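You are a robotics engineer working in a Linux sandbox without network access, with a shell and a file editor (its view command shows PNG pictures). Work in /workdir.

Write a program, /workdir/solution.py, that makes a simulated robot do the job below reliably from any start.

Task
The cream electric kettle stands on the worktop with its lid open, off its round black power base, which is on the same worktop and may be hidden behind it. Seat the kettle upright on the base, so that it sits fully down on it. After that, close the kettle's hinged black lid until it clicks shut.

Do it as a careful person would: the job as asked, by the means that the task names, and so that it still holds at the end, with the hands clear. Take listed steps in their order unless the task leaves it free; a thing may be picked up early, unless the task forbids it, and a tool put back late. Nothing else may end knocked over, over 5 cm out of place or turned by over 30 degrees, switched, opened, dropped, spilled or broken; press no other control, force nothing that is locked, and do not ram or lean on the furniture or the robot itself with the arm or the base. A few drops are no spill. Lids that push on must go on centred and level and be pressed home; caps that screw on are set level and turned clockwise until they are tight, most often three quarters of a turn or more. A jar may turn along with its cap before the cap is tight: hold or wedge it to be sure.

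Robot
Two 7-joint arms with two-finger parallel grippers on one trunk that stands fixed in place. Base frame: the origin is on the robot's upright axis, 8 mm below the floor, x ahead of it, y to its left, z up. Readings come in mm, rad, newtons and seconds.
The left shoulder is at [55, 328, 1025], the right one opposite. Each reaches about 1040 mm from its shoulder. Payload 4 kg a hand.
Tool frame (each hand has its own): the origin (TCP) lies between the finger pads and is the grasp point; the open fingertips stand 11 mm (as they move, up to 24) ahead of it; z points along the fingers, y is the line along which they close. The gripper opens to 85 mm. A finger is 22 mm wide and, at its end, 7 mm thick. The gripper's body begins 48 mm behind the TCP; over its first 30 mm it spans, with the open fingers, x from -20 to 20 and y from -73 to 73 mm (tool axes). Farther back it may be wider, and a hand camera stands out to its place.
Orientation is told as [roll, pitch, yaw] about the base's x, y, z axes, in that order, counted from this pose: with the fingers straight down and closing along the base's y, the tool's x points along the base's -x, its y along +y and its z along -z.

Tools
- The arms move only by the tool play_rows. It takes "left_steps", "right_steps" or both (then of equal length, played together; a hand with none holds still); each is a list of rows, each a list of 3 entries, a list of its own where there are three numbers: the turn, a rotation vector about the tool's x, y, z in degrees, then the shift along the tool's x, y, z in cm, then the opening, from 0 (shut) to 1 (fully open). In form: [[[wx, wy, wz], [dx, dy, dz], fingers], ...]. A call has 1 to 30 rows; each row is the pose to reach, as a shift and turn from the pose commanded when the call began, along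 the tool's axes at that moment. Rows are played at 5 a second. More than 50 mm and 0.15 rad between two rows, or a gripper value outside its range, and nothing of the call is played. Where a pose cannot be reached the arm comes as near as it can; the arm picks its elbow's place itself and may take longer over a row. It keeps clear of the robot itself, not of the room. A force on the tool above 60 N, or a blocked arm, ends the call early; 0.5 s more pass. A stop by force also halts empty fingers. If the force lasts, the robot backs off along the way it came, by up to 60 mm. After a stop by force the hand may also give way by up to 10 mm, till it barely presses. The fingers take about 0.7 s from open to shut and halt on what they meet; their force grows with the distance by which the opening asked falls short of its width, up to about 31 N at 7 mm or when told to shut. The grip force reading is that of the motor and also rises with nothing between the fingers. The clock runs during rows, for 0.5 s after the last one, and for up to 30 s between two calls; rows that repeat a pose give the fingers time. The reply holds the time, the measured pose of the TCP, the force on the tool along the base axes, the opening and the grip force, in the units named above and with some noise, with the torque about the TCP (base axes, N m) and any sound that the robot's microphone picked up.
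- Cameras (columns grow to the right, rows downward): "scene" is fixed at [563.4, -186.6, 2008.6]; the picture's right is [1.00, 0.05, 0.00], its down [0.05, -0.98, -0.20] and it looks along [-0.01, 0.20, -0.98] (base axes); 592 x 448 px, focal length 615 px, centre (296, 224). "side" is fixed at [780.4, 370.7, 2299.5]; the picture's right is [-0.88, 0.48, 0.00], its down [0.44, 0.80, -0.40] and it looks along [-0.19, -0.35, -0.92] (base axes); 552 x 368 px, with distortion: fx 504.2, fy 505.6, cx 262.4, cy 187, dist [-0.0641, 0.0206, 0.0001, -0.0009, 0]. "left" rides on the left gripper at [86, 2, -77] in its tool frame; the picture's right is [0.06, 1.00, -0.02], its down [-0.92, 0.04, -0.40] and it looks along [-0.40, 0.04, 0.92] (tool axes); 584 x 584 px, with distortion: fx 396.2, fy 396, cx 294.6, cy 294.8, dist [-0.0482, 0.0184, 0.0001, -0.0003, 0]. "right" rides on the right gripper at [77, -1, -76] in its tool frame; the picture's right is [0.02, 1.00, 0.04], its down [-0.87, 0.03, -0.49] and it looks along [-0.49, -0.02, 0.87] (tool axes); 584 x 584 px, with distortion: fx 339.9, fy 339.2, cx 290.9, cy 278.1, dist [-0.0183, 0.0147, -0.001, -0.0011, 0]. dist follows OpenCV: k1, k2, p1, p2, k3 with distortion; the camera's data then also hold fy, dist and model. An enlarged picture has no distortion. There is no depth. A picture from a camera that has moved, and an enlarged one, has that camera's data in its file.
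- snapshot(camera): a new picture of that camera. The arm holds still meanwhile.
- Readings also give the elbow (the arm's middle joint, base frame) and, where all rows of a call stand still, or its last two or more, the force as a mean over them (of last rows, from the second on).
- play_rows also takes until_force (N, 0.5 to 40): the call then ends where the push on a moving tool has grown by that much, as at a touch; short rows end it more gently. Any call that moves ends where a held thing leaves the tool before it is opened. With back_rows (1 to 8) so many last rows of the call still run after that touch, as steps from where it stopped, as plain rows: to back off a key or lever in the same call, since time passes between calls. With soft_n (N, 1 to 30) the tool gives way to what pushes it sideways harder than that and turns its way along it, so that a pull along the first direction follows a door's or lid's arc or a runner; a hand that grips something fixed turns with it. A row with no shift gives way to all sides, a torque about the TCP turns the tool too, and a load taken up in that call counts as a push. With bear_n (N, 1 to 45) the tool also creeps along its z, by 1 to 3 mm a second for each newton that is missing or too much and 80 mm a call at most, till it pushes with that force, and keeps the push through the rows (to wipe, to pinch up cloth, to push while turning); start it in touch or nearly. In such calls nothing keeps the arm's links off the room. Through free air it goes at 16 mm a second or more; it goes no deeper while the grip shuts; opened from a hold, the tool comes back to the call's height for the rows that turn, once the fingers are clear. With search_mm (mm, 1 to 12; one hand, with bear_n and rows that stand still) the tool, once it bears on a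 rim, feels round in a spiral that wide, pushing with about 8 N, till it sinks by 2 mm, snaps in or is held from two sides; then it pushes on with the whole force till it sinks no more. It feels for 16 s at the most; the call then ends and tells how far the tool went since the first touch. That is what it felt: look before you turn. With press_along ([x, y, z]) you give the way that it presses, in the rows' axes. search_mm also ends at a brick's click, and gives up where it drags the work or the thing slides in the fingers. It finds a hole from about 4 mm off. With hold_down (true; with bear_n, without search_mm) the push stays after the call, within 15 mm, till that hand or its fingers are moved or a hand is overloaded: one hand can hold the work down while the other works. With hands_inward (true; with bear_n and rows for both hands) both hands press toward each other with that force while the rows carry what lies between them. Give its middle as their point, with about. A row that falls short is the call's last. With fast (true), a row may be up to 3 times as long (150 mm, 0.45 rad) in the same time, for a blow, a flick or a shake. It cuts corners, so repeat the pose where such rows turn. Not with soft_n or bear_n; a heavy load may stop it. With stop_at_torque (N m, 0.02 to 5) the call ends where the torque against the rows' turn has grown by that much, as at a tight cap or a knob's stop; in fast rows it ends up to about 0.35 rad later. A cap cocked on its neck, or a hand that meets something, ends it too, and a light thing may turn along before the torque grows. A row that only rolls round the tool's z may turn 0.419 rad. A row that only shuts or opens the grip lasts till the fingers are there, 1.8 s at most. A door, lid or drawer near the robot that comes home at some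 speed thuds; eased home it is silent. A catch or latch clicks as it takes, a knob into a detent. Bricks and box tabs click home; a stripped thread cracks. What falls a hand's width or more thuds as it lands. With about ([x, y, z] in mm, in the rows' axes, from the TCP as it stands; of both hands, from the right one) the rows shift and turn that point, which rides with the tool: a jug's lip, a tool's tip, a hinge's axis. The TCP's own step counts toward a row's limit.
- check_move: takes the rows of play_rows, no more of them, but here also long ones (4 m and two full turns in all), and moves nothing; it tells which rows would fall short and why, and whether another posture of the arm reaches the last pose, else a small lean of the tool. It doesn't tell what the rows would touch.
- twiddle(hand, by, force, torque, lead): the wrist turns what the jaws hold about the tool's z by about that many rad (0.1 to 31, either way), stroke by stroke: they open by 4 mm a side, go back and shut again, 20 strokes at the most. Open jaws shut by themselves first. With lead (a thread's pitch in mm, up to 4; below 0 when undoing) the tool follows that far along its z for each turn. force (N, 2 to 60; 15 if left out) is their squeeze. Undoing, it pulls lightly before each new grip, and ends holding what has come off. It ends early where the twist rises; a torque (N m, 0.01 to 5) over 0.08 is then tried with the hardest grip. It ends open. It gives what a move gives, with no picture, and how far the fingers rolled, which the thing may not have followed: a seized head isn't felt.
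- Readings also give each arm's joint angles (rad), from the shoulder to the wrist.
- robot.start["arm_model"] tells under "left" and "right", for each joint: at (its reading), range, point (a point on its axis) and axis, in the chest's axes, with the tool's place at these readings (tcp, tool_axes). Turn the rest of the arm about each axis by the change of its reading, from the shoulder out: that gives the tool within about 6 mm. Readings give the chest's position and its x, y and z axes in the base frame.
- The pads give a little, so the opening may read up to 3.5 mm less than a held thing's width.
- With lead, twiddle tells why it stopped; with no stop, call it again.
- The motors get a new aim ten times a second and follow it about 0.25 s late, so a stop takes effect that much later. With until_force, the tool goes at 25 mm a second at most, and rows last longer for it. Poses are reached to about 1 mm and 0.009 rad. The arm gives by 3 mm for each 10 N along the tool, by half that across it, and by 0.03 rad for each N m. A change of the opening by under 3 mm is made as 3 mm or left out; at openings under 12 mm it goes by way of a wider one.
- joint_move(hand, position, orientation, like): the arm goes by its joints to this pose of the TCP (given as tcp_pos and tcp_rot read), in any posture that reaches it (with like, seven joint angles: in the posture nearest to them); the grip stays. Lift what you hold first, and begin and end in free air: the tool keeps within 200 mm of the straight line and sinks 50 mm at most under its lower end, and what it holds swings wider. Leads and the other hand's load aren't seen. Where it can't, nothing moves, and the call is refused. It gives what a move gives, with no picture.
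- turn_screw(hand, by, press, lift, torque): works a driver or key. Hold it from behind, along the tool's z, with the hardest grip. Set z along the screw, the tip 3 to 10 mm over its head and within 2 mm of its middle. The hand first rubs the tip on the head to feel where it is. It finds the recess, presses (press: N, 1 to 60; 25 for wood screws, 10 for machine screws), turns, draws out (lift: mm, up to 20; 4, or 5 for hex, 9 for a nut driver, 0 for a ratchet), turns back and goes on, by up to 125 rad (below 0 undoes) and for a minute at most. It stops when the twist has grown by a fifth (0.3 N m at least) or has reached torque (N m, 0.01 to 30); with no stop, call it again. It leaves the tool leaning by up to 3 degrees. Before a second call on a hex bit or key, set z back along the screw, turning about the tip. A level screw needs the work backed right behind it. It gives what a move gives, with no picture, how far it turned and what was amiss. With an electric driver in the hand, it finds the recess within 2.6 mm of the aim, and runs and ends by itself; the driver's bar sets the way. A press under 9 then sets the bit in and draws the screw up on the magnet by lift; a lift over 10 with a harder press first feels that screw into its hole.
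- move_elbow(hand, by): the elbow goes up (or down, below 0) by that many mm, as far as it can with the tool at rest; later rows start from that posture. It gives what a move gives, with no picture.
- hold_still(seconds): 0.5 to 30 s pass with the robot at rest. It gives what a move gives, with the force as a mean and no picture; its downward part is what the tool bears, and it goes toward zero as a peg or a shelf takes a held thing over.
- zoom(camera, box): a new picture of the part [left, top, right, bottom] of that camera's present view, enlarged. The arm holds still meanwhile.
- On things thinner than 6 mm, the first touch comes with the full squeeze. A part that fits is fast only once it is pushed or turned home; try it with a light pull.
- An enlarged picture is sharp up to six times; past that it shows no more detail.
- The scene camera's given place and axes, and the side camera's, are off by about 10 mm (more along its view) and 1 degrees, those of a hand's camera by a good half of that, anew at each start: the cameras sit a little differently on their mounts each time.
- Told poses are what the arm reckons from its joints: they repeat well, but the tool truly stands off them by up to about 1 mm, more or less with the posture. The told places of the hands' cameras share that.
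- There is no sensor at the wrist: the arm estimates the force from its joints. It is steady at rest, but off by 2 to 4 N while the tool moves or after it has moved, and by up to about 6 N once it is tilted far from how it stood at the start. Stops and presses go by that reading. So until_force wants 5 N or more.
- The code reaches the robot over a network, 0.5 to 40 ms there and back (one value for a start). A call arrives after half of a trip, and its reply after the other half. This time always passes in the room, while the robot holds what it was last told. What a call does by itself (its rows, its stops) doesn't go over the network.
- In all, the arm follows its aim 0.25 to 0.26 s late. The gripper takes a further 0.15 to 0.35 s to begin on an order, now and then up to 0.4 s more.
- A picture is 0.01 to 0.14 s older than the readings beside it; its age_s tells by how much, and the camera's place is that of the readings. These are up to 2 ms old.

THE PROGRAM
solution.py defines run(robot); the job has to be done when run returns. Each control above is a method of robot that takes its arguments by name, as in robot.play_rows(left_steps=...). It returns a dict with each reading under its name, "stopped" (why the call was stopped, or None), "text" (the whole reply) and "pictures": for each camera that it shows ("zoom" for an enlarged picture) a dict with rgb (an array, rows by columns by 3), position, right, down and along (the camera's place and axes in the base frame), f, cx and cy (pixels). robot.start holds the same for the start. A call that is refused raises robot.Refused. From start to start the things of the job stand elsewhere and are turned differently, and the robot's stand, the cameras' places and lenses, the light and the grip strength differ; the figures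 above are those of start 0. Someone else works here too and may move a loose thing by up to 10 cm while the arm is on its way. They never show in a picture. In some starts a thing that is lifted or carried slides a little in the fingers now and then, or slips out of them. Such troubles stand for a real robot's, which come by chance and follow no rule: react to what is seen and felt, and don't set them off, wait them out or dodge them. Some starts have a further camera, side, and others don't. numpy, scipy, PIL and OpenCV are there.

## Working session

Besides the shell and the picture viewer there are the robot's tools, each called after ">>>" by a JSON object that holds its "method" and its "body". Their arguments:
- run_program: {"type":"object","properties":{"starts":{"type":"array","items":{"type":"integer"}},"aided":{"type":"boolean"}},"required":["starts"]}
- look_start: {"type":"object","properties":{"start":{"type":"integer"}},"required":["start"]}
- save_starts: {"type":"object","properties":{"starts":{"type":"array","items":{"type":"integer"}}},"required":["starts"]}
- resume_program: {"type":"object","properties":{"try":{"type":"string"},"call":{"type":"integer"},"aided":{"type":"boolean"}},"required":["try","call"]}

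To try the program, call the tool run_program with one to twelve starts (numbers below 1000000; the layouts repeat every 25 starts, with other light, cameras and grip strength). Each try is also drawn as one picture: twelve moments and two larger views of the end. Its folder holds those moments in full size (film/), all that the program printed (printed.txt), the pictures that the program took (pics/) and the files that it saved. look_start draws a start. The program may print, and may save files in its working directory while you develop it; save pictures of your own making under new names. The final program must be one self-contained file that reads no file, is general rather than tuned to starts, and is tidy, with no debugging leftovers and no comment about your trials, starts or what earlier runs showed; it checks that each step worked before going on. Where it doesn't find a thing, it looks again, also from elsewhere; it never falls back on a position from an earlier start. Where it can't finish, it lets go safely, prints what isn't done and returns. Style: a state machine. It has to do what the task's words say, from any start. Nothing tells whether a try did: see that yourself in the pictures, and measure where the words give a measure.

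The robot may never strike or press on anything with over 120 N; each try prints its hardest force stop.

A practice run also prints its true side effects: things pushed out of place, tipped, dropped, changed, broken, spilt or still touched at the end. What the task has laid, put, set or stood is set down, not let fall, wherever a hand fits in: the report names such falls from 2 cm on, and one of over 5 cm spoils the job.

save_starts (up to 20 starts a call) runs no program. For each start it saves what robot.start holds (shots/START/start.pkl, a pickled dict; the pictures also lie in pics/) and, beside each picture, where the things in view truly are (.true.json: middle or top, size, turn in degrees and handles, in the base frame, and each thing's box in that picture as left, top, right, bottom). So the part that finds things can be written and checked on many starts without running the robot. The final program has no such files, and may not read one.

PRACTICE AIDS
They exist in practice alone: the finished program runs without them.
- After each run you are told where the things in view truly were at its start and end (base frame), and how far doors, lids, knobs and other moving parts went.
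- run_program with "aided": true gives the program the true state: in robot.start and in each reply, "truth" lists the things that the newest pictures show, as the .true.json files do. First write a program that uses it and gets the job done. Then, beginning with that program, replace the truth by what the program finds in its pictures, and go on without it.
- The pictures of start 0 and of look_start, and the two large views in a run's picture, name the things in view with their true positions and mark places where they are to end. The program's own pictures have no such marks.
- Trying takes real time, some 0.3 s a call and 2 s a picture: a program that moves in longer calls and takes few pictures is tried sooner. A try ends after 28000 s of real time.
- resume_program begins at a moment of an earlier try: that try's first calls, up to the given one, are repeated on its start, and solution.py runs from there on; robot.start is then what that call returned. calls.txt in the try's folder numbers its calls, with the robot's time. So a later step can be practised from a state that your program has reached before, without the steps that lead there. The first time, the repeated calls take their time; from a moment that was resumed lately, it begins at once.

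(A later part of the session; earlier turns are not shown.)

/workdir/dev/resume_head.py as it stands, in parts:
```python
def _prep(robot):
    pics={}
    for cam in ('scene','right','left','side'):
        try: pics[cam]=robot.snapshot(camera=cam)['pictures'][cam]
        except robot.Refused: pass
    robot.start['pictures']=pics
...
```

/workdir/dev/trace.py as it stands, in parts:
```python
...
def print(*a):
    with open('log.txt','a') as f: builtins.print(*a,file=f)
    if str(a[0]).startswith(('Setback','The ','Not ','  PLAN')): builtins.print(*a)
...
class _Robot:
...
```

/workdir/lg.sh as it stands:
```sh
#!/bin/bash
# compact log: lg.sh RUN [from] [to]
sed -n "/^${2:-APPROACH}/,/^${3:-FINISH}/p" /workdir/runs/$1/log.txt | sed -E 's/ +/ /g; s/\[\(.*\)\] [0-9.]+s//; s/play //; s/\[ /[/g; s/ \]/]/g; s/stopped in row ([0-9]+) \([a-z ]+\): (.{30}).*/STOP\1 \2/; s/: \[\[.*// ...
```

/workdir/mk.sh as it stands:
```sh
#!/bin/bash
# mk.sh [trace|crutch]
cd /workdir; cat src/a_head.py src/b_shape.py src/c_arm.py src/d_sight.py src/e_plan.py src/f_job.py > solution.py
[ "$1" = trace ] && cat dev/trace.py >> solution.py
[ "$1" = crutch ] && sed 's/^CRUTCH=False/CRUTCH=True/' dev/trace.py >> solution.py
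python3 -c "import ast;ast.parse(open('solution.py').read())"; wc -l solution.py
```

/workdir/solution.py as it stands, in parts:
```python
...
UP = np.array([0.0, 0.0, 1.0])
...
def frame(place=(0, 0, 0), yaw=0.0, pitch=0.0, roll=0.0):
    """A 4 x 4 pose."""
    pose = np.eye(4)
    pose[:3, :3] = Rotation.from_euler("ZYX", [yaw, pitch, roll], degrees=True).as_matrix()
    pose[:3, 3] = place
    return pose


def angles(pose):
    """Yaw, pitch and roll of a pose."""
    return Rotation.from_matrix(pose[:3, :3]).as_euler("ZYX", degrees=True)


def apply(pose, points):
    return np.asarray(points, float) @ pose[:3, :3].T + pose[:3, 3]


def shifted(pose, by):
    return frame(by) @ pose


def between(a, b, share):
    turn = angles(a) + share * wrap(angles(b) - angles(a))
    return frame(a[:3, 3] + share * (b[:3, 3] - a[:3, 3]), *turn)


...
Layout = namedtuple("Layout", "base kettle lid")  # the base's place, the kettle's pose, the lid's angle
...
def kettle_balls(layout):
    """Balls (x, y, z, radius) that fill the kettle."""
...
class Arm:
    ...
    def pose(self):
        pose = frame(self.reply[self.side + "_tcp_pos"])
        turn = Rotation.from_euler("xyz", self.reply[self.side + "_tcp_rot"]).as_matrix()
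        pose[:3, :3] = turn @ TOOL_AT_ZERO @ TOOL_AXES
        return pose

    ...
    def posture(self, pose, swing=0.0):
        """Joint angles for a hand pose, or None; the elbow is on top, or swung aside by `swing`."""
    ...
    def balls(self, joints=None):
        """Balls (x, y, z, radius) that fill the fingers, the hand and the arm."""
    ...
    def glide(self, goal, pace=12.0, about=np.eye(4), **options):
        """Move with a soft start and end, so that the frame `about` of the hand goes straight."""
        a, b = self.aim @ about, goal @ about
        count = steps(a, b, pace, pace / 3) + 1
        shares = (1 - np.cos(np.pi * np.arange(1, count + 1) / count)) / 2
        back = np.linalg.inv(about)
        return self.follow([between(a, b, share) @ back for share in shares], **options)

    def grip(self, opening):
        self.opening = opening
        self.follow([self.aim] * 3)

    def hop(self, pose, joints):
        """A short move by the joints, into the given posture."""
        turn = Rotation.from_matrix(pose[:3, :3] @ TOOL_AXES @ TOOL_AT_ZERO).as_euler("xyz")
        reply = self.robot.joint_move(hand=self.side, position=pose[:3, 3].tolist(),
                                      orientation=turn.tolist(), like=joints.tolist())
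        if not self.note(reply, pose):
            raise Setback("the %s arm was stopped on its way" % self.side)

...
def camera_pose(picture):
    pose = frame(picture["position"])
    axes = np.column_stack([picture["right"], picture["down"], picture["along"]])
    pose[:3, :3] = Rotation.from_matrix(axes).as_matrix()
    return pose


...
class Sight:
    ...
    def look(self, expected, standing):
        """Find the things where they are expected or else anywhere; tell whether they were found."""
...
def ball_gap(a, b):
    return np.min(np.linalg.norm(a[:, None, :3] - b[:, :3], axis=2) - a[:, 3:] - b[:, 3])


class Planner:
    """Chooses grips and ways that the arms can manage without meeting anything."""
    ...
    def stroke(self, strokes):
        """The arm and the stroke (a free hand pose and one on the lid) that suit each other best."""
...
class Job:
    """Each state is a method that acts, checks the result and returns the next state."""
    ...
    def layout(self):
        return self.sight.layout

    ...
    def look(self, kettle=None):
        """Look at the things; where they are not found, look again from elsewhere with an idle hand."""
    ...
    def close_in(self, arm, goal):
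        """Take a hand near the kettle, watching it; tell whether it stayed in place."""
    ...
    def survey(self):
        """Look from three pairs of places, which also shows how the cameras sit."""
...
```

```bash
cd /workdir && ls dev && cat dev/crop3.py && cat dev/trace.py && ls runs | grep -E "start(15|115|215265|731740|254315)$" && tail -5 runs/048_start15/calls.txt && tail -40 runs/064_start254315/calls.txt | cut -c1-110
```

```text
cam.py
crop.py
crop2.py
crop3.py
e1.py
e2.py
e3.py
e4.py
exp1.py
exp10.py
exp11.py
exp12.py
exp13.py
exp2.py
exp3.py
exp4.py
exp5.py
exp6.py
exp7.py
exp8.py
exp9.py
hard_041_start608238_106.pkl
hard_041_start608238_211.pkl
hard_041_start608238_220.pkl
hard_041_start608238_231.pkl
hard_041_start608238_246.pkl
hard_041_start608238_97.pkl
hard_052_start458388_48.pkl
hard_052_start772748_73.pkl
hard_056_start664513_210.pkl
hard_056_start739228_215.pkl
hard_056_start739228_222.pkl
hard_056_start739228_44.pkl
hard_056_start739228_66.pkl
job0.py
kin.py
leans.sh
lg.sh
lib0.py
margins.py
mkstate.py
model3.py
off.py
resume_head.py
rimtest.py
shape1.py
shape2.py
sight_truth.py
sliptest.py
solution_020.py
solution_038.py
solution_041.py
solution_052.py
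solution_056.py
solution_063.py
src_016
src_pinch
state15.py
state15a.py
state15b.py
state458.py
state608.py
state_clean.py
sub.py
t1.py
t_anew.py
t_chi.py
t_clean.py
t_clean2.py
t_clean3.py
t_cord.py
t_cord0.py
t_cordplan.py
t_cordplan2.py
t_force.py
t_lay.py
t_mc.py
t_mc0.py
t_mem.py
t_plan.py
t_prop.py
t_push.py
t_reach.py
t_rel.py
t_replay.py
t_rsum.py
t_show.py
t_stop.py
t_str.py
t_swiv.py
t_torque.py
t_why.py
t_why2.py
t_why3.py
trace.py
xs.py
# crop3.py RUN x,y,z cams(0..3) call... : crops from a clean run
import cv2,numpy as np,sys,glob,json,itertools
run=sys.argv[1]; b=np.array(eval(sys.argv[2]),float); files=iter(sorted(glob.glob(f'/workdir/runs/{run}/pics/*_zoom.png'))); F={}
for l in open(f'/workdir/runs/{run}/calls.txt'):
    if 'zoom' in l: F[int(l.split()[0])]=next(files)
ims=[]
for n in map(int,sys.argv[4:]):
    for c in sys.argv[3]:
        f=F[n+int(c)]; p=json.load(open(f[:-3]+'json')); g=cv2.GaussianBlur(cv2.imread(f),(0,0),0.6)
        l=(b-p['position'])@np.column_stack([p['right'],p['down'],p['along']]); u=p['f']*l[:2]/l[2]+(p['cx'],p['cy']); s=1.4/(p['f']/l[2])
        im=cv2.warpAffine(np.uint8(255*np.clip(g/130.,0,1)**0.55),np.array([[s,0,220-s*u[0]],[0,s,170-s*u[1]]]),(440,340),flags=cv2.INTER_CUBIC)
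        cv2.putText(im,'%d %s'%(n,c),(4,16),0,0.5,(0,0,255),1); ims.append(im)
while len(ims)%3: ims.append(ims[0]*0)
cv2.imwrite('/workdir/pics/m.png',np.vstack([np.hstack(ims[i:i+3]) for i in range(0,len(ims),3)]))


# ---- development tracing
import pickle, time
np.set_printoptions(precision=1,suppress=True,linewidth=200)
CRUTCH=False
import builtins
def print(*a):
    with open('log.txt','a') as f: builtins.print(*a,file=f)
    if str(a[0]).startswith(('Setback','The ','Not ','  PLAN')): builtins.print(*a)
def _tl(tr,old):
    base,ket,lid=old if old else (None,None,None); T={x['name']:x for x in tr}
    if 'kettle' in T:
        x=T['kettle'];a=np.radians(x['yaw']); ket=frame(np.array([x['centre'][0],x['centre'][1],x['foot_top_z'][0] if x['tilt']==0 else x['centre'][2]-98])-31.5*np.array([np.cos(a),np.sin(a),0]),x['yaw']); _tl.tilt=x['tilt']
    if 'kettle lid' in T: lid=T['kettle lid']['now']
    for x in tr:
        if x['name']=='kettle base': _tl.byaw=x['yaw']; base=np.array(x['top'])-16.6*UP if 'top' in x else np.array(x['centre'])-12*UP
    return Layout(base,ket,lid)
class _Robot:
    def __init__(s,r): s.r=r; s.start=r.start; s.Refused=r.Refused; s.shots=[]; s.T=None
    def __getattr__(s,n):
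        def call(**k):
            try: L=getattr(s.r,n)(**k)
            except s.Refused as e: print('    REFUSED',n,e); raise
            if n=='zoom':
                s.shots.append((k['camera'],L['pictures']['zoom'],L.get('truth')))
                if 'truth' in L: s.T=_tl(L['truth'],s.T)
            else:
                h=k.get('hand') or ('left' if 'left_steps' in k else 'right')
                if n=='play_rows' or L['stopped'] or L.get('heard'): print('   ',n[:4],h,L['t'],L[h+'_tcp_pos'],'F',L[h+'_wrist_force'],'w',L[h+'_grip_width'],L[h+'_grip_force'],np.array(L[h+'_joint angles']),L['stopped'] or '',L.get('heard',''),'OOR' if 'out of reach' in L['text'] else '', L['text'].split('chest axes')[-1].split('\n',1)[-1] if 'bear_n' in k else '')
            return L
        return call
_views,_look,_fit,_run,_next=Sight.views,Sight.look,Sight.fit,run,Planner.next_move
def views(s,region):
    s.robot.shots=[]; v=_views(s,region); s.rec.append(dict(shots=s.robot.shots,middle=region.mean(0))); return v
def look(s,expected=None,standing=False):
    s.rec=[]; t=time.process_time(); ok=_look(s,expected,standing); T=s.robot.T; n=s.n=getattr(s,'n',-1)+1
    pickle.dump(dict(rec=s.rec,balls=np.vstack([a.balls() for a in s.arms]),expected=expected and tuple(expected),standing=standing,truth=T and tuple(T)),open('look%02d.pkl'%n,'wb'))
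    if ok: s.quality=[q for l,q in s.Q if l is s.layout][0]
    L=s.layout if ok else s.last[2]; txt='  look %d %s x%d %s %.1fs'%(n,ok,len(s.rec),s.quality,time.process_time()-t)
    if T:
        txt+=' ERR base %s ket %s yaw %.1f lean %.1f/%s lid %.1f/%.1f'%(L.base-T.base,L.kettle[:3,3]-T.kettle[:3,3],wrap(angles(L.kettle)[0]-angles(T.kettle)[0]),lean(L.kettle),_tl.tilt,L.lid,T.lid)
        txt+=' byaw %s %s off %s'%(_tl.byaw,T.base[:2],L.kettle[:3,3]-L.base)
        if CRUTCH: s.layout=T; s.first=s.first or T; ok=True
    else: txt+=' base %s ket %s yaw %.1f lean %.1f lid %.1f'%(L.base,L.kettle[:3,3],angles(L.kettle)[0],lean(L.kettle),L.lid)
    print(txt); return ok
_match=Sight.match
def match(s,*a):
    m=_match(s,*a); s.ms.append(m); return m
def fit(s,views,*a):
    s.ms=[]; f=_fit(s,views,*a); M=s.ms[-len(views):]; s.last=(views,M,f.layout); s.Q=getattr(s,'Q',[])[-8:]
    close=np.concatenate([m[2] for m in M])&(abs(s.misses(views,M,f.layout))<1.5); o=np.concatenate([np.where(m[0].dark,s.shapes.owner[m[0].piece],-1) for m in M])
    s.quality=[(int(close[o==k].sum()),int((o==k).sum())) for k in range(3)]; s.Q.append((f.layout,s.quality)); s.last=(0,0,f.layout); return f
Sight.match,Sight.fit=match,fit
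def next_move(s,*a):
    t=time.process_time(); m=_next(s,*a); print('  PLAN %.1f'%m.worth,m.arm.side,'offset %.0f'%wrap(angles(m.grip)[0]-180),'from',s.sight.layout.kettle[:3,3],'%.0f'%angles(s.sight.layout.kettle)[0],'to',m.goal[:3,3],'%.0f'%angles(m.goal)[0],'swing',m.swing,'%.1fs'%(time.process_time()-t)); return m
Sight.views,Sight.look,Planner.next_move=views,look,next_move
_cord=Sight.likeliest_cord
def cord(s,v):
    c=_cord(s,v); print('  PLAN cord %d %d %.2f'%c); return c
Sight.likeliest_cord=cord
def _state(name):
    f=getattr(Job,name)
    def g(s): print(name.upper()); return f(s)
    g.__name__=name; setattr(Job,name,g)
for _n in 'unfold survey clear_cord approach grasp lift carry lower release tip_lid press_lid finish recover give_up'.split(): _state(_n)
def run(robot):
    pickle.dump({k:v for k,v in robot.start.items()},open('start.pkl','wb')); _run(_Robot(robot))
_newl=Planner.new_landing
def new_landing(s,move,grip):
    print('  PLAN anew, swivel %.0f'%wrap(angles(grip)[0]-angles(move.grip)[0])); m=_newl(s,move,grip); print('  PLAN %.1f yaw %.0f swing %d'%(m.worth,angles(m.goal)[0],m.swing)); return m
Planner.new_landing=new_landing
020_start15
021_start15
022_start15
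023_start15
024_start15
025_start15
027_start15
028_start15
029_start15
030_start15
031_start15
032_start15
033_start15
034_start15
035_start15
036_start15
038_start115
041_start215265
048_start115
048_start15
049_start15
050_start15
051_start15
064_start254315
064_start731740
241 404.2 s joint_move
242 406.6 s joint_move
243 421.8 s joint_move
244 424.5 s joint_move
245 426.8 s joint_move
223 319.1 s joint_move
224 320.4 s joint_move
225 322.9 s joint_move
226 325.1 s joint_move
227 333.4 s joint_move
228 336.8 s joint_move
229 336.8 s zoom
230 336.8 s zoom
231 336.9 s zoom
232 336.9 s zoom
233 340.0 s joint_move
234 342.1 s joint_move
235 344.3 s joint_move
236 346.6 s joint_move
237 348.7 s joint_move
238 350.9 s joint_move
239 350.9 s zoom
240 350.9 s zoom
241 351.0 s zoom
242 351.0 s zoom
243 354.1 s joint_move
244 356.6 s joint_move
245 359.3 s joint_move
246 362.3 s joint_move
247 377.1 s joint_move
248 379.6 s joint_move
249 382.1 s joint_move
250 384.7 s joint_move
251 387.7 s joint_move
252 402.6 s joint_move
253 402.6 s zoom
254 402.6 s zoom
255 402.6 s zoom
256 402.7 s zoom
257 418.9 s joint_move
258 421.6 s joint_move
259 423.9 s joint_move
260 439.1 s joint_move
261 441.8 s joint_move
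262 444.1 s joint_move
```

View /workdir/pics/m.png

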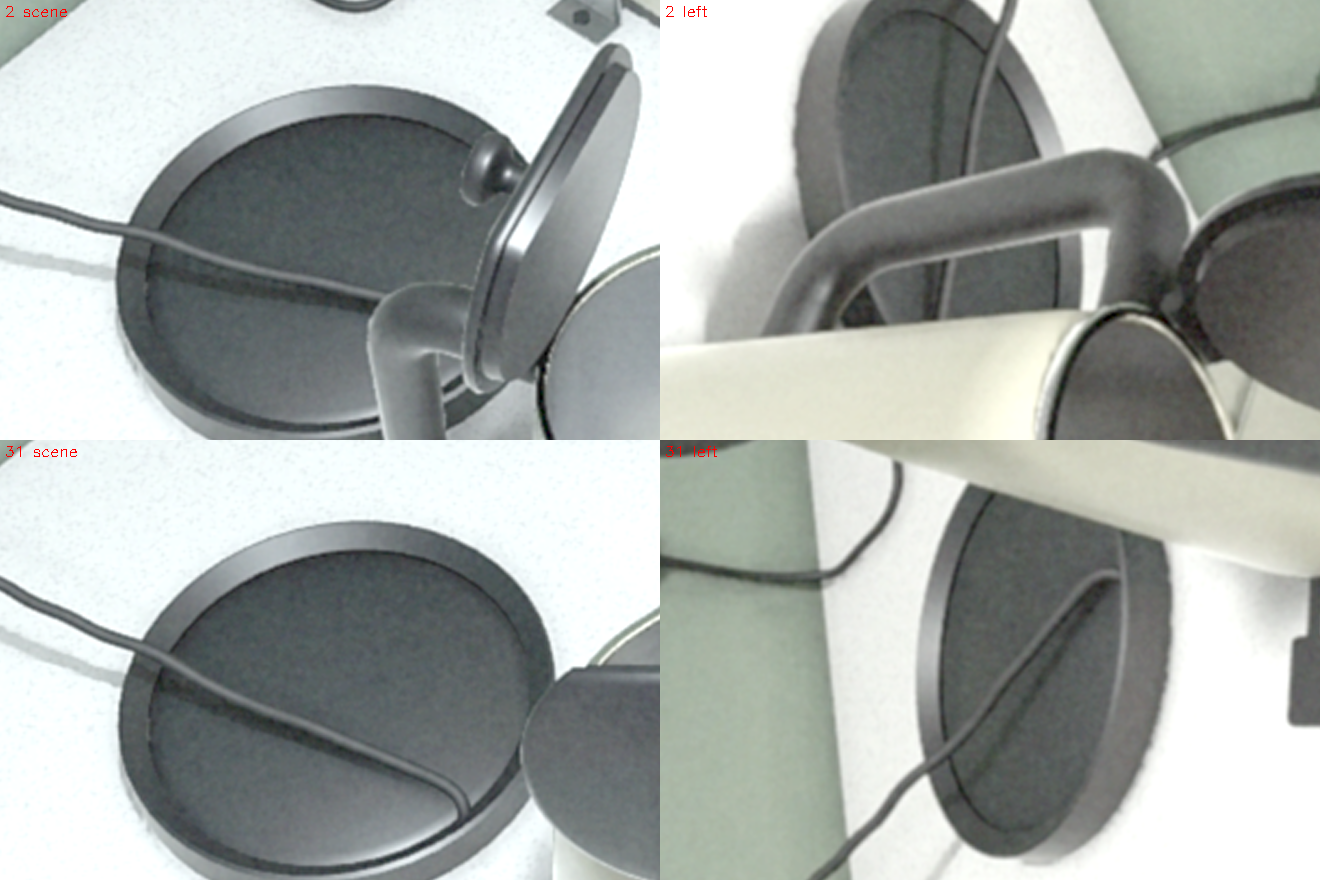

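```bash
cd /workdir && for r in 021 022 023 024 025 027 028 029 030 031 032 033 034 035 036 049 050 051; do echo "== $r: $(wc -l < runs/${r}_start15/calls.txt) calls; $(head -c 300 runs/${r}_start15/printed.txt | head -3 | cut -c1-140 | tr '\n' '|')"; done; ls -lt dev/*.py | awk '{print $5,$8,$9}' | head -50 | tr '\n' ';'
```

```text
== 021: 210 calls;   PLAN cord 120 24 0.63|  PLAN 17.1 left offset 94 from [654.3   2.8 904.9] 13 to [654.8  -1.6 904.9] 90 swing 0 2.4s|  PLAN 35.9 right offset 70 from [655.3  -1.9 905.4] 90 to [897.2 -45.6 921.2] 123 swing -30 2.1s|
== 022: 168 calls; Traceback (most recent call last):|  File "<frozen runpy>", line 203, in _run_module_as_main|  File "<frozen runpy>", line 88, in _run_code|
== 023: 198 calls; 0 [ 861.9   -6.5 1104.2] [0.5, 1.9, -8.9] [0.87, 0.26, 0.27] 27.6 {'name': 'kettle base', 'centre': [896.0, -46.0, 917.0], 'size': [179.0, 1|
== 024: 219 calls; Setback the kettle slid too far in the hand|
== 025: 245 calls; Setback the cord does not give way|
== 027: 41 calls; Traceback (most recent call last):|  File "<frozen runpy>", line 203, in _run_module_as_main|  File "<frozen runpy>", line 88, in _run_code|
== 028: 217 calls; 
== 029: 202 calls; Setback the kettle slid too far in the hand|
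== 030: 98 calls; Traceback (most recent call last):|  File "<frozen runpy>", line 203, in _run_module_as_main|  File "<frozen runpy>", line 88, in _run_code|
== 031: 156 calls;   PLAN cord 104 24 0.56|
== 032: 305 calls;   PLAN cord 108 24 0.65|  PLAN 35.9 right offset 70 from [654.7  -3.  905.7] 90 to [917.9 -71.8 920.5] 123 swing -30 1.7s|Setback the cord does not give way|
== 033: 232 calls; 
== 034: 241 calls; Setback the cord does not give way|
== 035: 232 calls; The next carry|The next carry|The next carry|
== 036: 245 calls;   PLAN cord 116 24 0.63|  PLAN 17.1 left offset 94 from [654.1   2.7 905.1] 13 to [654.8  -1.6 905.1] 90 swing 0 2.2s|  PLAN 35.9 right offset 70 from [654.9  -2.8 905.5] 90 to [897.2 -45.8 921.3] 123 swing -30 2.0s|
== 049: 370 calls;   PLAN cord 116 24 0.63|  PLAN 17.1 left offset 94 from [654.1   2.6 904.9] 13 to [654.8  -1.6 904.9] 90 swing 0 2.6s|  PLAN 35.9 right offset 70 from [655.8  -1.8 905.2] 90 to [897.2 -45.8 921.1] 123 swing -30 2.3s|
== 050: 279 calls;   PLAN cord 116 24 0.63|Setback in decide: the lid is out of reach|  PLAN cord 116 24 0.65|
== 051: 284 calls;   PLAN cord 116 24 0.63|  PLAN 17.1 left offset 94 from [654.2   2.8 904.9] 13 to [654.9  -1.8 904.9] 90 swing 0 2.0s|  PLAN 35.9 right offset 70 from [655.5  -3.1 905.4] 90 to [897.2 -45.6 921.2] 123 swing -30 1.8s|
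66437 21:40 dev/solution_063.py;720 21:29 dev/resume_head.py;15376 21:18 dev/state_clean.py;2959 21:17 dev/t_clean3.py;724 21:04 dev/t_rel.py;808 20:32 dev/t_chi.py;2939 20:28 dev/t_clean2.py;65734 20:06 dev/solution_056.py;443 20:05 dev/t_stop.py;15442 19:58 dev/state458.py;771 19:35 dev/t_anew.py;4763 19:35 dev/trace.py;1121 19:34 dev/t_str.py;64627 19:17 dev/solution_052.py;958 19:06 dev/exp13.py;794 19:05 dev/exp12.py;994 19:01 dev/t_push.py;909 18:36 dev/exp11.py;141 17:45 dev/exp10.py;751 17:27 dev/exp9.py;1011 17:19 dev/crop3.py;2751 17:16 dev/t_clean.py;271 17:05 dev/exp8.py;15387 17:05 dev/state608.py;63626 16:58 dev/solution_041.py;63511 16:17 dev/solution_038.py;840 15:36 dev/exp7.py;985 15:23 dev/exp4.py;343 15:16 dev/exp6.py;834 15:12 dev/exp3.py;15436 15:10 dev/state15b.py;885 15:07 dev/exp5.py;885 15:04 dev/t_swiv.py;15380 14:58 dev/state15a.py;872 14:50 dev/exp2.py;1275 14:46 dev/t_prop.py;15479 14:37 dev/state15.py;631 14:37 dev/mkstate.py;718 14:32 dev/xs.py;1142 14:31 dev/exp1.py;931 14:24 dev/crop2.py;62875 14:15 dev/solution_020.py;372 13:11 dev/sliptest.py;617 13:11 dev/t_force.py;433 12:12 dev/rimtest.py;897 12:05 dev/t_rsum.py;1244 12:05 dev/t_replay.py;763 12:04 dev/t_show.py;722 12:04 dev/margins.py;727 11:52 dev/t_mem.py;
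```

```bash
cd /workdir && for r in 049 050 051; do echo "=== $r"; sed -n '/^Planner.new_landing=new_landing/,$p' runs/${r}_start15/solution.py | cut -c1-220 | head -50; done; echo; cut -c1-220 dev/resume_head.py; cut -c1-220 dev/mkstate.py
```

```text
=== 049
=== 050
=== 051


def _prep(robot):
    pics={}
    for cam in ('scene','right','left','side'):
        try: pics[cam]=robot.snapshot(camera=cam)['pictures'][cam]
        except robot.Refused: pass
    robot.start['pictures']=pics
def _job(robot,side,offset,yaw,swing,cord):
    _prep(robot); job=Job(_Robot(robot)); s=job.sight; arm=job.arms[side]; arm.opening=0
    s.learnt,s.doubt=np.array(_STATE['learnt']),np.array(_STATE['doubt'])
    s.layout,s.first=[Layout(*map(np.array,_STATE[k])) for k in ('layout','first')]
    s.cord=Cord(*cord); job.untouched=False
    job.move=Move(30,arm,COCKED@hook(offset),frame(s.layout.base+SEAT_HEIGHT*UP,yaw),swing,True,s.cord)
    job.grip=np.linalg.inv(s.layout.kettle)@arm.aim
    return job
# mkstate.py RUN N : replay looks 0..N, print a literal of the sight's state
import sys
exec(open('/workdir/dev/off.py').read())
S,files=open_run(sys.argv[1])
for i,f in enumerate(files[:int(sys.argv[2])+1]):
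    d=pickle.load(open(f,'rb')); k=iter(range(len(d['rec'])))
    S.views=lambda region: mkviews(S,d,min(next(k,9),len(d['rec'])-1),())
    E=d['expected'] and S.layout and Layout(*d['expected'])._replace(base=S.layout.base)
    assert S.look(E,d['standing'])
l=lambda L:[np.asarray(x).tolist() for x in L]
print('\n_STATE=',repr(dict(learnt=S.learnt.tolist(),doubt=S.doubt.tolist(),layout=l(S.layout),first=l(S.first))))
```

```bash
cd /workdir && for f in exp1 exp2 exp5 exp7 exp11 exp12 exp13; do echo "=== $f"; cut -c1-200 dev/$f.py; done; for r in 049 050 051; do echo == $r; grep -o "byaw.*" runs/${r}_start15/log.txt | tail -4; done
```

```text
=== exp1

def run(robot):
    _prep(robot); job=Job(robot); L,R=job.arms; R.opening=0
    def shot(n):
        out=[]
        for cam in ('left','scene'):
            pic=job.sight.cameras[cam]; arm,mount=job.sight.mounts.get(cam,(None,None))
            region=np.array(list(itertools.product((800,985),(-130,50),(905,960))),float)
            local=apply(np.linalg.inv(arm.pose@mount if arm else camera_pose(pic)),region)
            px=pic['f']*local[:,:2]/local[:,2:]+(pic['cx'],pic['cy']); lo,hi=np.clip([px.min(0),px.max(0)],0,pic['rgb'].shape[1::-1])
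            r=robot.zoom(camera=cam,box=[int(e) for e in (*lo,*hi)])
            cv2.imwrite('x%02d_%s.png'%(n,cam),r['pictures']['zoom']['rgb'][:,:,::-1])
        T={x['name']:x for x in r['truth']}
        print(n,R.pose[:3,3].round(1),R.reply['right_wrist_force'],R.reply['right_wrist_torque'],R.width,T.get('kettle base'),T.get('kettle'))
    goal=frame((680,130,1010),-42,12,70)
    a=L.aim
    for s in (0.33,0.66,1):
        p=between(a,goal,s); L.hop(p,L.posture(p))
    shot(0)
    d=apply(frame(yaw=120),(6,0,0))
    for n in range(1,8):
        R.glide(shifted(R.aim,d),3); shot(n)
=== exp2

def run(robot):
    job=_job(robot,1,70,123,-30,(120,24,.5)); L,R=job.arms
    base=job.layout.base
    prop=frame(base,133)@frame((92,0,13),165,26,-40)@frame((-24,0,0))
    L.grip(0)
    a=L.aim; g=backed(prop,90)
    for s in (0.25,0.5,0.75,1):
        p=between(a,g,s); j=L.posture(p); print('gap',ball_gap(L.balls(j),R.balls()),ball_gap(L.balls(j),kettle_balls(job.layout))); L.hop(p,j)
    j=L.posture(prop); print('gap',ball_gap(L.balls(j),R.balls()),ball_gap(L.balls(j),kettle_balls(job.layout)))
    Rb=R.balls(R.posture(job.move.goal@job.grip,-30))
    print('gap at goal',ball_gap(L.balls(j),Rb),ball_gap(L.balls(j),kettle_balls(job.layout._replace(kettle=job.move.goal))))
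    L.glide(backed(prop,6),8,until_force=10)
    job.look()
    try:
        job.clear_cord(); print(job.lower())
    except Setback as e: print('Setback',e)
    L.glide(g,8); job.look()
=== exp5

def run(robot):
    job=self=_job(robot,1,70,123,-30,(120,24,.5)); L,R=job.arms
    print('gap')
    (first, kettle, _), c = self.layout, self.move.cord
    yaw = angles(self.move.goal)[0]; free=R.load
    root=apply(frame(first,c.bearing+np.degrees(np.arccos(c.distance/78))),(78,0,0))
    def heeled(height,turn,tilt=12,toward=255):
        return frame(root,-turn)@frame(first-root+height*UP,toward)@frame((78,0,0),pitch=tilt)@frame((-78,0,0),yaw+12-toward)
    def say():
        base,k,_=self.layout; print('  off',base[:2]-k[:2,3],'heel z %.1f'%(k[2,3]-first[2]-droop(k)),'N %.1f'%(free-R.load),'slid',np.round(apart(self.grip,self.move.grip),1))
    try:
        for p in (heeled(34,0),heeled(19,0),heeled(15,0),heeled(15,8),heeled(15,16),heeled(15,24),heeled(15,28),heeled(34,28)):
            self.bring(p,4,until_force=16); say()
    except Setback as e: print('Setback',e)
=== exp7

def run(robot):
    job=_job(robot,1,70,123,-30,(120,24,.5)); L,R=job.arms
    base=job.layout.base
    prop=frame(base,133)@frame((92,0,13),165,26,-40)@frame((-24,0,0))
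    L.grip(0)
    a=L.aim; g=backed(prop,90)
    for s in (0.25,0.5,0.75,1):
        p=between(a,g,s); j=L.posture(p); L.hop(p,j)
    L.glide(backed(prop,3),8,until_force=10)
    job.look()
    try:
        job.clear_cord()
        for i in range(4):
            job.move=job.move._replace(goal=frame(job.layout.base+SEAT_HEIGHT*UP,angles(job.layout.kettle)[0])); job.misfits=0
            nxt=job.lower(); print('The next',nxt.__name__)
            if nxt.__name__=='release': break
    except Setback as e: print('Setback',e)
    L.glide(g,8); job.look()
    if nxt.__name__=='release':
        job.travel(L,lookout(L)); job.release(); print('The seated',job.seated)
=== exp11

_carry=Job.carry
def carry(s):
    if s.move.cord and not hasattr(s,'did'):
        s.did=True; print('SLACKEN')
        yaw=angles(s.move.goal)[0]; along=apply(frame(yaw=s.move.cord.bearing-90),(1,0,0)); along*=np.sign(along[0])
        target=s.layout.base+42*along
        start=frame(s.layout.base-185*along+12*UP,yaw)
        for k in (3,2,1):
            here=upright(s.layout.kettle,start[2,3]); s.bring(between(here,start,1/k),12)
        for _ in range(6):
            way=(target-s.layout.base)*(1,1,0)
            if way@along<3: break
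            s.bring(frame(s.layout.base+(min(way@along,22)-168)*along+12*UP,yaw),4,until_force=16)
        s.bring(frame(s.layout.base-185*along+12*UP,yaw),6)
        s.bring(frame(s.layout.base-185*along+CARRY_LIFT*UP,yaw),6)
        s.sight.cord=s.sight.likeliest_cord(s.sight.last_views)
        s.sight.cord=s.move.cord
    return _carry(s)
Job.carry=carry
=== exp12

_decide=Job.decide
def decide(s):
    if s.sight.cord and not hasattr(s,'did'):
        s.did=True; print('SLACKEN'); c=s.sight.cord
        F=frame(s.layout.base,c.bearing-90); side=c.distance+15
        x=-np.sqrt(90**2-side**2)
        arm,(start,end)=s.planner.stroke([[F@frame((x+d,side,z),yaw,pitch)@frame((-24,0,0)) for d,z in ((-22,60),(42,12))] for yaw in range(-30,46,15) for pitch in (30,45)])
        arm.grip(0); s.close_in(arm,start)
        arm.glide(shifted(start,-48*UP),6,until_force=12)
        arm.glide(end,4,until_force=20)
        arm.glide(start); s.look()
        return s.recover
    return _decide(s)
Job.decide=decide
_solids=Planner.solids
def solids(s):
    S=_solids(s)
    if len(S)>1: S[2]=(S[2][0],(np.inf,-268,S[2][1][2]))
    return S
Planner.solids=solids
=== exp13

_clear=Job.clear_cord
def clear_cord(s):
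    if not hasattr(s,'did'):
        s.did=True; print('SLACKEN'); c=s.move.cord; L,R=s.arms
        along=apply(frame(yaw=c.bearing-90),(1,0,0))
        prop=frame(apply(frame(s.layout.base,c.bearing+70),(90,0,13)),-45,28,-40)@frame((-20,0,0))
        L.grip(0)
        a=L.aim; g=backed(shifted(prop,-22*along),90)
        for k in (0.25,0.5,0.75,1):
            p=between(a,g,k); L.hop(p,L.posture(p))
        L.glide(shifted(prop,-22*along),8,until_force=10); s.look()
        for d in (15,38):
            L.glide(shifted(prop,d*along),4,until_force=20); s.look()
        L.glide(shifted(prop,10*along),8); L.glide(g,8); s.look()
        for k in (0.75,0.5,0.25,0):
            p=between(a,g,k); L.hop(p,L.posture(p))
        s.look()
        s.move=s.move._replace(goal=frame(s.layout.base+SEAT_HEIGHT*UP,angles(s.move.goal)[0]),swing=-45)
        return s.carry
    return _clear(s)
Job.clear_cord=clear_cord
== 049
byaw 76.0 [881. -14.] off [-224.2   12.4    0.1]
byaw 166.0 [881. -14.] off [-224.2   12.5    0.1]
byaw 166.0 [881. -14.] off [-224.3   12.3    0.2]
byaw 166.0 [881. -14.] off [-224.3   12.4    0.5]
== 050
byaw 75.0 [879. -13.] off [-224.5   12.3    0.4]
byaw 165.0 [879. -13.] off [-224.5   12.4    0.3]
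byaw 165.0 [879. -13.] off [-224.6   12.3    0.3]
byaw 165.0 [879. -13.] off [-224.6   12.4    0.6]
== 051
byaw 75.0 [916. -35.] off [-223.5   28.7    0.7]
byaw 165.0 [916. -35.] off [-223.6   28.7    0.6]
byaw 165.0 [916. -35.] off [-223.6   28.6    0.5]
byaw 165.0 [916. -35.] off [-223.6   28.8    0.7]
```

```bash
cd /workdir && grep -E "look|LOWER|CLEAR|play right" runs/035_start15/log.txt | sed -E 's/\[\([0-9, ()]*\)\]//; s/ERR base.*lean/lean/; s/ w ([0-9.]+) [0-9.]+ \[.*\]/ w \1/' | cut -c1-150 | tail -48; echo; grep -E "look|LOWER|CLEAR|SLACK" runs/051_start15/log.txt | sed -E 's/\[\([0-9, ()]*\)\]//; s/ERR base.*lean/lean/' | cut -c1-140 | sed -n '/SLACK/,$p' | head -24
```

```text
  look 0 True x1  0.6s lean 0.6/1 lid 84.8/81.8 byaw 88.0 [897. -46.] off [ 30.9 -57.5  33.7]
CLEAR_CORD
    play right 272.7 [869.6, -20.1, 1104.4] F [0.3, 1.0, -7.6] w 27.6    
  look 1 True x1  0.6s lean 3.1/4 lid 84.9/81.8 byaw 88.0 [897. -46.] off [ 30.5 -57.9  24.2]
    play right 275.2 [861.9, -5.9, 1105.2] F [2.9, -1.1, -8.4] w 27.6    
  look 2 True x1  0.5s lean 3.9/5 lid 84.1/81.9 byaw 88.0 [897. -46.] off [ 23.9 -45.1  26.3]
    play right 277.7 [855.0, 5.9, 1105.4] F [1.7, 0.0, -7.8] w 27.2    
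  look 3 True x1  0.5s lean 4.4/5 lid 83.7/81.9 byaw 87.0 [899. -44.] off [ 18.1 -35.4  27.7]
    play right 280.2 [851.0, 17.2, 1105.3] F [3.2, 0.0, -7.5] w 26.4    
  look 4 True x1  0.5s lean 6.0/7 lid 83.4/81.9 byaw 86.0 [900. -43.] off [ 13.8 -30.7  30.7]
    play right 282.7 [849.0, 24.2, 1106.5] F [2.4, -1.3, -9.5] w 26.0    
  look 5 True x1  0.5s lean 4.2/5 lid 83.2/81.9 byaw 83.0 [902. -41.] off [  8.  -20.6  28.3]
    play right 285.2 [846.2, 34.6, 1105.0] F [4.8, -4.2, -8.8] w 25.6    
  look 6 True x1  0.5s lean 4.4/5 lid 84.0/81.9 byaw 81.0 [903. -40.] off [  4.1 -12.7  27.1]
    play right 287.4 [843.1, 46.9, 1105.7] F [4.0, -2.7, -7.3] w 25.6    
  look 7 True x1  0.6s lean 3.9/5 lid 83.8/81.9 byaw 73.0 [896. -35.] off [ 7.6 -3.6 27.1]
LOWER
    play right 289.5 [843.6, 39.4, 1102.5] F [6.8, -1.1, -5.2] w 26.0    
  look 8 True x1  0.5s lean 1.7/2 lid 84.1/81.9 byaw 73.0 [896. -35.] off [ 8.2 -0.9 19.1]
LOWER
    play right 291.4 [841.7, 38.4, 1101.6] F [7.1, -1.2, -4.5] w 26.0    
  look 9 True x1  0.5s lean 1.9/2 lid 83.6/81.9 byaw 73.0 [896. -34.] off [11.3  3.4 18. ]
LOWER
    play right 293.5 [835.1, 37.7, 1102.0] F [6.8, -1.0, -3.9] w 26.0    
  look 10 True x1  0.5s lean 4.1/4 lid 83.2/81.9 byaw 73.0 [896. -34.] off [11.5  3.2 20.6]
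LOWER
    play right 295.6 [835.7, 36.6, 1102.2] F [6.2, 0.3, -3.3] w 26.0    
  look 11 True x1  0.5s lean 3.8/4 lid 83.6/81.9 byaw 73.0 [896. -34.] off [11.3  3.  19.7]
  look 12 True x1  0.6s lean 3.8/4 lid 82.9/81.9 byaw 72.0 [895. -33.] off [11.4  2.2 20.6]

SLACKEN
  look 23 True x1  0.5s lean 0.6/1 lid 83.3/81.8 byaw 89.0 [896. -47.] off [ 30.6 -58.7  36.4]
  look 24 True x2  6.0s lean 0.6/1 lid 82.5/81.9 byaw 84.0 [921. -42.] off [  5.2 -62.4  36.7]
  look 25 True x1  1.3s lean 0.8/1 lid 83.3/81.9 byaw 75.0 [942. -48.] off [-15.4 -57.2  36.7]
  look 26 True x1  0.6s lean 0.8/1 lid 82.9/81.9 byaw 74.0 [937. -52.] off [ -9.9 -53.2  37. ]
  look 27 True x1  0.6s lean 0.8/1 lid 83.0/81.9 byaw 74.0 [937. -52.] off [-10.1 -52.9  37. ]
  look 28 True x1  0.6s lean 0.4/1 lid 83.2/81.9 byaw 74.0 [937. -52.] off [ 28.  -57.7  37.2]
CLEAR_CORD
  look 29 True x1  0.6s lean 3.5/4 lid 82.4/81.9 byaw 74.0 [937. -52.] off [ 28.3 -57.   26.9]
  look 30 True x1  0.6s lean 6.1/7 lid 82.8/81.9 byaw 75.0 [934. -50.] off [ 28.5 -53.4  29.9]
  look 31 True x1  0.6s lean 4.1/5 lid 82.7/81.9 byaw 76.0 [927. -44.] off [ 28.2 -49.1  28.1]
  look 32 True x1  0.6s lean 4.0/5 lid 83.0/81.9 byaw 75.0 [919. -33.] off [ 28.4 -48.5  27.5]
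  look 33 True x1  0.6s lean 0.2/1 lid 83.1/81.9 byaw 75.0 [916. -35.] off [ 48.  -73.1  35.9]
  look 34 True x1  0.7s lean 0.2/0 lid 81.6/81.7 byaw 75.0 [916. -35.] off [-223.5   28.7    0.7]
  look 35 True x1  0.6s lean 0.4/0 lid 82.3/81.7 byaw 165.0 [916. -35.] off [-223.6   28.7    0.6]
  look 36 True x1  0.6s lean 0.3/0 lid 82.0/81.7 byaw 165.0 [916. -35.] off [-223.6   28.6    0.5]
  look 37 True x1  0.6s lean 0.4/0 lid 82.1/81.7 byaw 165.0 [916. -35.] off [-223.6   28.8    0.7]
```

View /workdir/runs/035_start15/film.png

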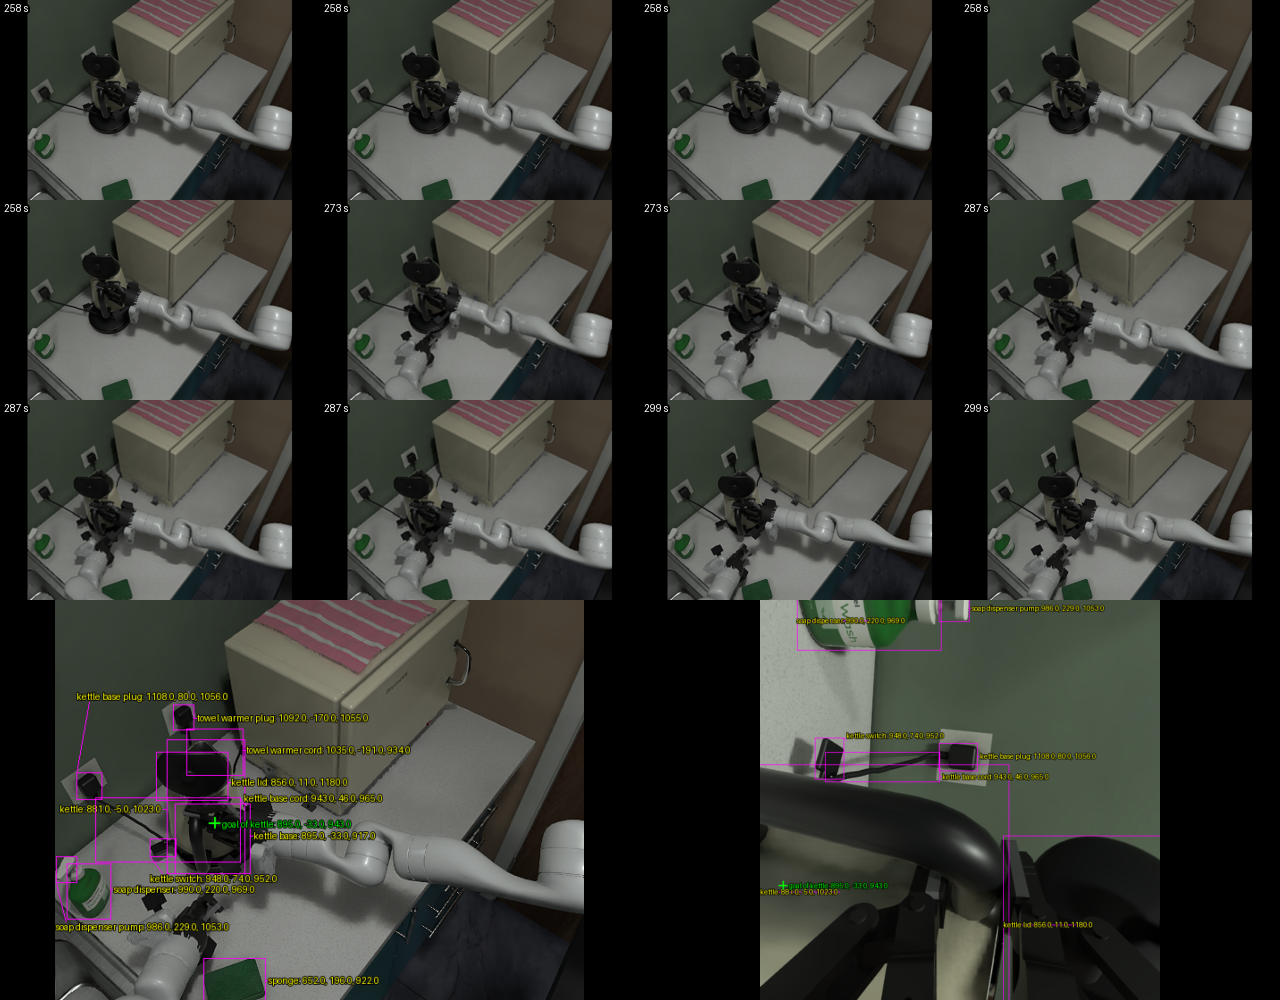

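```bash
cd /workdir && grep -nE "^[A-Z_]+$|PLAN" runs/048_start15/log.txt | head -30 | tr '\n' '|'; echo; sed -n '/^RELEASE/,/^APPROACH/p' runs/048_start15/log.txt | cut -c1-150 | head -12; grep -n play_rows runs/048_start15/calls.txt | sed -n '1,26p' | cut -d: -f2 | tr '\n' '|'; echo; cat dev/off.py | cut -c1-200; cat dev/xs.py | cut -c1-200; cat dev/lg.sh
```

```text
1:UNFOLD|4:SURVEY|8:  PLAN cord 116 24 0.63|9:APPROACH|10:  PLAN 17.1 left offset 94 from [654.2   2.7 904.9] 13 to [655.1  -1.5 904.9] 90 swing 0 2.5s|14:GRASP|22:LIFT|25:CARRY|28:CARRY|31:CARRY|32:LOWER|35:RELEASE|41:APPROACH|42:  PLAN 35.9 right offset 70 from [657.1  -3.1 905.4] 90 to [897.3 -45.7 921.2] 123 swing -30 2.1s|47:GRASP|55:LIFT|58:CARRY|61:CARRY|64:CARRY|67:CARRY|70:CARRY|71:CLEAR_CORD|87:RECOVER|96:SURVEY|100:  PLAN cord 108 24 0.66|101:GIVE_UP|
RELEASE
    play left 173.0 [649.6, 86.5, 1083.7] F [2.4, 0.6, -0.4] w 38.7 0.0 [ 0.8  0.6  0.1  2.  -0.9 -1.2 -1.4]    
    play left 174.3 [650.8, 87.0, 1085.2] F [3.2, 1.3, -2.5] w 38.7 0.0 [ 0.8  0.6  0.1  2.1 -0.9 -1.2 -1.3]    
    play left 175.9 [650.8, 86.9, 1085.4] F [3.1, 1.3, -0.8] w 50.1 0.0 [ 0.8  0.6  0.1  2.1 -0.9 -1.2 -1.3]    
    play left 180.6 [551.0, 79.3, 1085.7] F [3.2, 1.7, -1.3] w 50.1 0.0 [ 1.   0.6  0.   2.2 -1.1 -1.4 -1.3]    
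  look 11 True x1 [(382, 400), (486, 624), (190, 238)] 0.7s ERR base [ 1.3  1.3 -0. ] ket [1.1 1.4 0.4] yaw 0.3 lean 0.2/0 lid 82.1/81.9 byaw 89.0 [89
APPROACH
1 1.6 s play_rows|6 16.9 s play_rows|38 105.9 s play_rows|53 149.4 s play_rows|58 152.5 s play_rows|63 154.8 s play_rows|64 156.5 s play_rows|65 158.8 s play_rows|66 160.8 s play_rows|71 164.4 s play_rows|76 167.9 s play_rows|81 170.3 s play_rows|86 173.0 s play_rows|87 174.3 s play_rows|88 175.9 s play_rows|89 180.6 s play_rows|94 184.6 s play_rows|118 231.3 s play_rows|123 234.3 s play_rows|128 236.4 s play_rows|129 238.1 s play_rows|130 240.6 s play_rows|131 242.1 s play_rows|136 244.2 s play_rows|141 247.7 s play_rows|146 251.0 s play_rows|
import pickle,types,json,glob,time,sys,warnings
for n in ('a_head','b_shape','c_arm','d_sight'): exec(compile(open('/workdir/src/%s.py'%n).read(),'/workdir/src/%s.py'%n,'exec'))
np.set_printoptions(precision=1,suppress=True,linewidth=200)
def truth_layout(tr,old=None):
    base,ket,lid=old if old else (None,None,None)
    for x in tr:
        if x['name']=='kettle':
            a=np.radians(x['yaw']); ket=frame(np.array([x['centre'][0],x['centre'][1],x['foot_top_z'][0]])-31.5*np.array([np.cos(a),np.sin(a),0]),x['yaw'])
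        if x['name']=='kettle lid': lid=x['now']
        if x['name']=='kettle base' and 'top' in x: base=np.array(x['top'])-16.6*UP
    return Layout(base,ket,lid)
def draw(S,last=None,out='/workdir/pics/m.png',s=1.5,cols=2):
    views,matches,layout=last or S.last; ims=[]; C=S.shapes.placed(layout)
    for v,(line,edge,found) in zip(views,matches):
        im=cv2.cvtColor(np.uint8(np.clip(v.light*220,0,255)),cv2.COLOR_GRAY2BGR); im=cv2.resize(im,None,fx=s,fy=s,interpolation=cv2.INTER_CUBIC)
        m=cv2.resize(v.clear,im.shape[1::-1],interpolation=0)==0; im[m,0]=np.minimum(im[m,0].astype(int)+50,255)
        at,far=v.project(spots(line,C)); miss=np.abs(np.sum((at-edge)*line.normal,1)*far/v.focal)
        for p,f,e,d in zip(at,found,miss,line.dark):
            c=((0,255,0) if d else (255,255,0)) if f and e<1.5 else ((0,0,255) if d else (255,0,255))
            cv2.circle(im,tuple(int(x) for x in np.rint((p+.5)*s-.5)),1,c,-1)
        ims.append(im)
    w=max(i.shape[1] for i in ims);h=max(i.shape[0] for i in ims); cols=min(cols,len(ims))
    W=np.zeros((h*((len(ims)+cols-1)//cols),w*cols,3),'uint8')
    for i,m in enumerate(ims): W[h*(i//cols):h*(i//cols)+m.shape[0],w*(i%cols):w*(i%cols)+m.shape[1]]=m
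    cv2.imwrite(out,W)
def errs(L,T):
    return 'base %s ket %s yaw %.1f lean %.1f lid %.1f'%(L.base-T.base,L.kettle[:3,3]-T.kettle[:3,3],wrap(angles(L.kettle)[0]-angles(T.kettle)[0]),lean(L.kettle),L.lid-T.lid)
def open_run(run):
    R=types.SimpleNamespace(start=pickle.load(open(f'/workdir/runs/{run}/start.pkl','rb')))
    return Sight(R,[Arm(R,s) for s in('left','right')]),sorted(glob.glob(f'/workdir/runs/{run}/look*.pkl'))
def mkviews(S,d,k=0,skip=()):
    r=d['rec'][k]
    return [View(c,p,S.error(S.learnt,c),d['balls'],r['middle']) for c,p,_ in r['shots'] if c not in skip]
import cv2,numpy as np,sys,glob
fs=sorted(glob.glob('/workdir/runs/%s/x%s.png'%(sys.argv[1],sys.argv[2]))); ims=[]
for f in fs:
    im=cv2.imread(f); im=cv2.GaussianBlur(im,(0,0),0.7); im=np.uint8(255*np.clip(im/130.,0,1)**0.5)
    if len(sys.argv)>3: im=np.rot90(im,int(sys.argv[3])).copy()
    s=min(660/im.shape[1],440/im.shape[0]); im=cv2.resize(im,None,fx=s,fy=s,interpolation=cv2.INTER_AREA if s<1 else cv2.INTER_CUBIC)
    c=np.zeros((440,660,3),np.uint8); c[:im.shape[0],:im.shape[1]]=im[:440,:660]; cv2.putText(c,f.split('/')[-1],(4,16),0,0.5,(0,0,255),1); ims.append(c)
while len(ims)%2: ims.append(ims[0]*0)
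cv2.imwrite('/workdir/pics/m.png',np.vstack([np.hstack(ims[i:i+2]) for i in range(0,len(ims),2)]))
#!/bin/bash
# lg.sh RUN FROM N
awk "/$2/{p=1} /TIP_LID|RECOVER/{if(p)exit} p" /workdir/runs/$1/log.txt | sed -E 's/\[\([0-9, ()]*\]//; s/ERR base [^k]*ket \[[^]]*\] yaw [-0-9.]+//; s/True x1 +[0-9.]+s//; s/lid [0-9./]+//; s/(w [0-9.]+) [0-9.]+ \[[^]]*\]/\1/' | cut -c1-150 | head -$3
```

```bash
cd /workdir && cat > dev/exp_head.py <<'EOF'

def shot(job,n,cams=('left','right','scene'),half=115):
    robot=job.sight.robot; b=job.layout.base
    for cam in cams:
        pic=job.sight.cameras[cam]; arm,mount=job.sight.mounts.get(cam,(None,None))
        region=np.array(list(itertools.product((-half-15,half),(-half,half),(0,60))),float)+b
        local=apply(np.linalg.inv(arm.pose@mount if arm else camera_pose(pic)),region)
        px=pic['f']*local[:,:2]/np.maximum(local[:,2:],1)+(pic['cx'],pic['cy']); lo,hi=np.clip([px.min(0),px.max(0)],0,pic['rgb'].shape[1::-1])
        if np.any(hi-lo<20): continue
        r=robot.zoom(camera=cam,box=[int(e) for e in (*lo,*hi)])
        cv2.imwrite('x%02d_%s.png'%(n,cam),r['pictures']['zoom']['rgb'][:,:,::-1])
    T={x['name']:x for x in r.get('truth',[])}; B=T.get('kettle base',{})
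    print('The shot',n,[(a.pose[:3,3].round(0),a.reply[a.side+'_wrist_force'],a.width) for a in job.arms[1:]],B.get('centre'),B.get('yaw'),B.get('tilt'))
_solids=Planner.solids
def solids(s):
    S=_solids(s)
    if len(S)>1: S[2]=(S[2][0],(np.inf,-255,S[2][1][2]))
    return S
Planner.solids=solids
EOF
cat > dev/exp14.py <<'EOF'

def run(robot):
    _prep(robot); job=Job(_Robot(robot)); L,R=job.arms
    job.sight.learnt[0]=905; job.sight.look(Layout(np.array([897,-46,905.]),frame((657,-3,905),90),82),True)
    job.survey(); c=job.sight.cord; base=job.layout.base
    F=frame(base,c.bearing-90)
    opts=[[F@frame((-38,c.distance,z),yaw,pitch)@frame((-22,0,0)) for z in (85,24.5)] for yaw in (0,10,20) for pitch in (50,60)]
    arm,(start,end)=job.planner.stroke(opts); print('The arm',arm.side,angles(end),end[:3,3])
    arm.grip(28); job.close_in(arm,start)
    a=L.aim; g=frame((770,135,1085),-58,38,0)
    for s in (0.33,0.66,1):
        p=between(shifted(a,(0,60,0)) if s<1 else a,g,s); j=L.posture(p); print('The gap',ball_gap(L.balls(j),kettle_balls(job.layout)),ball_gap(L.balls(j),R.balls()))
        assert ball_gap(L.balls(j),kettle_balls(job.layout))>15
        L.hop(p,j)
    shot(job,0)
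    arm.glide(shifted(end,8*UP),6,until_force=10); shot(job,1)
EOF
./mk.sh trace; cat dev/resume_head.py dev/exp_head.py dev/exp14.py >> solution.py
```

```text
1401 solution.py
```

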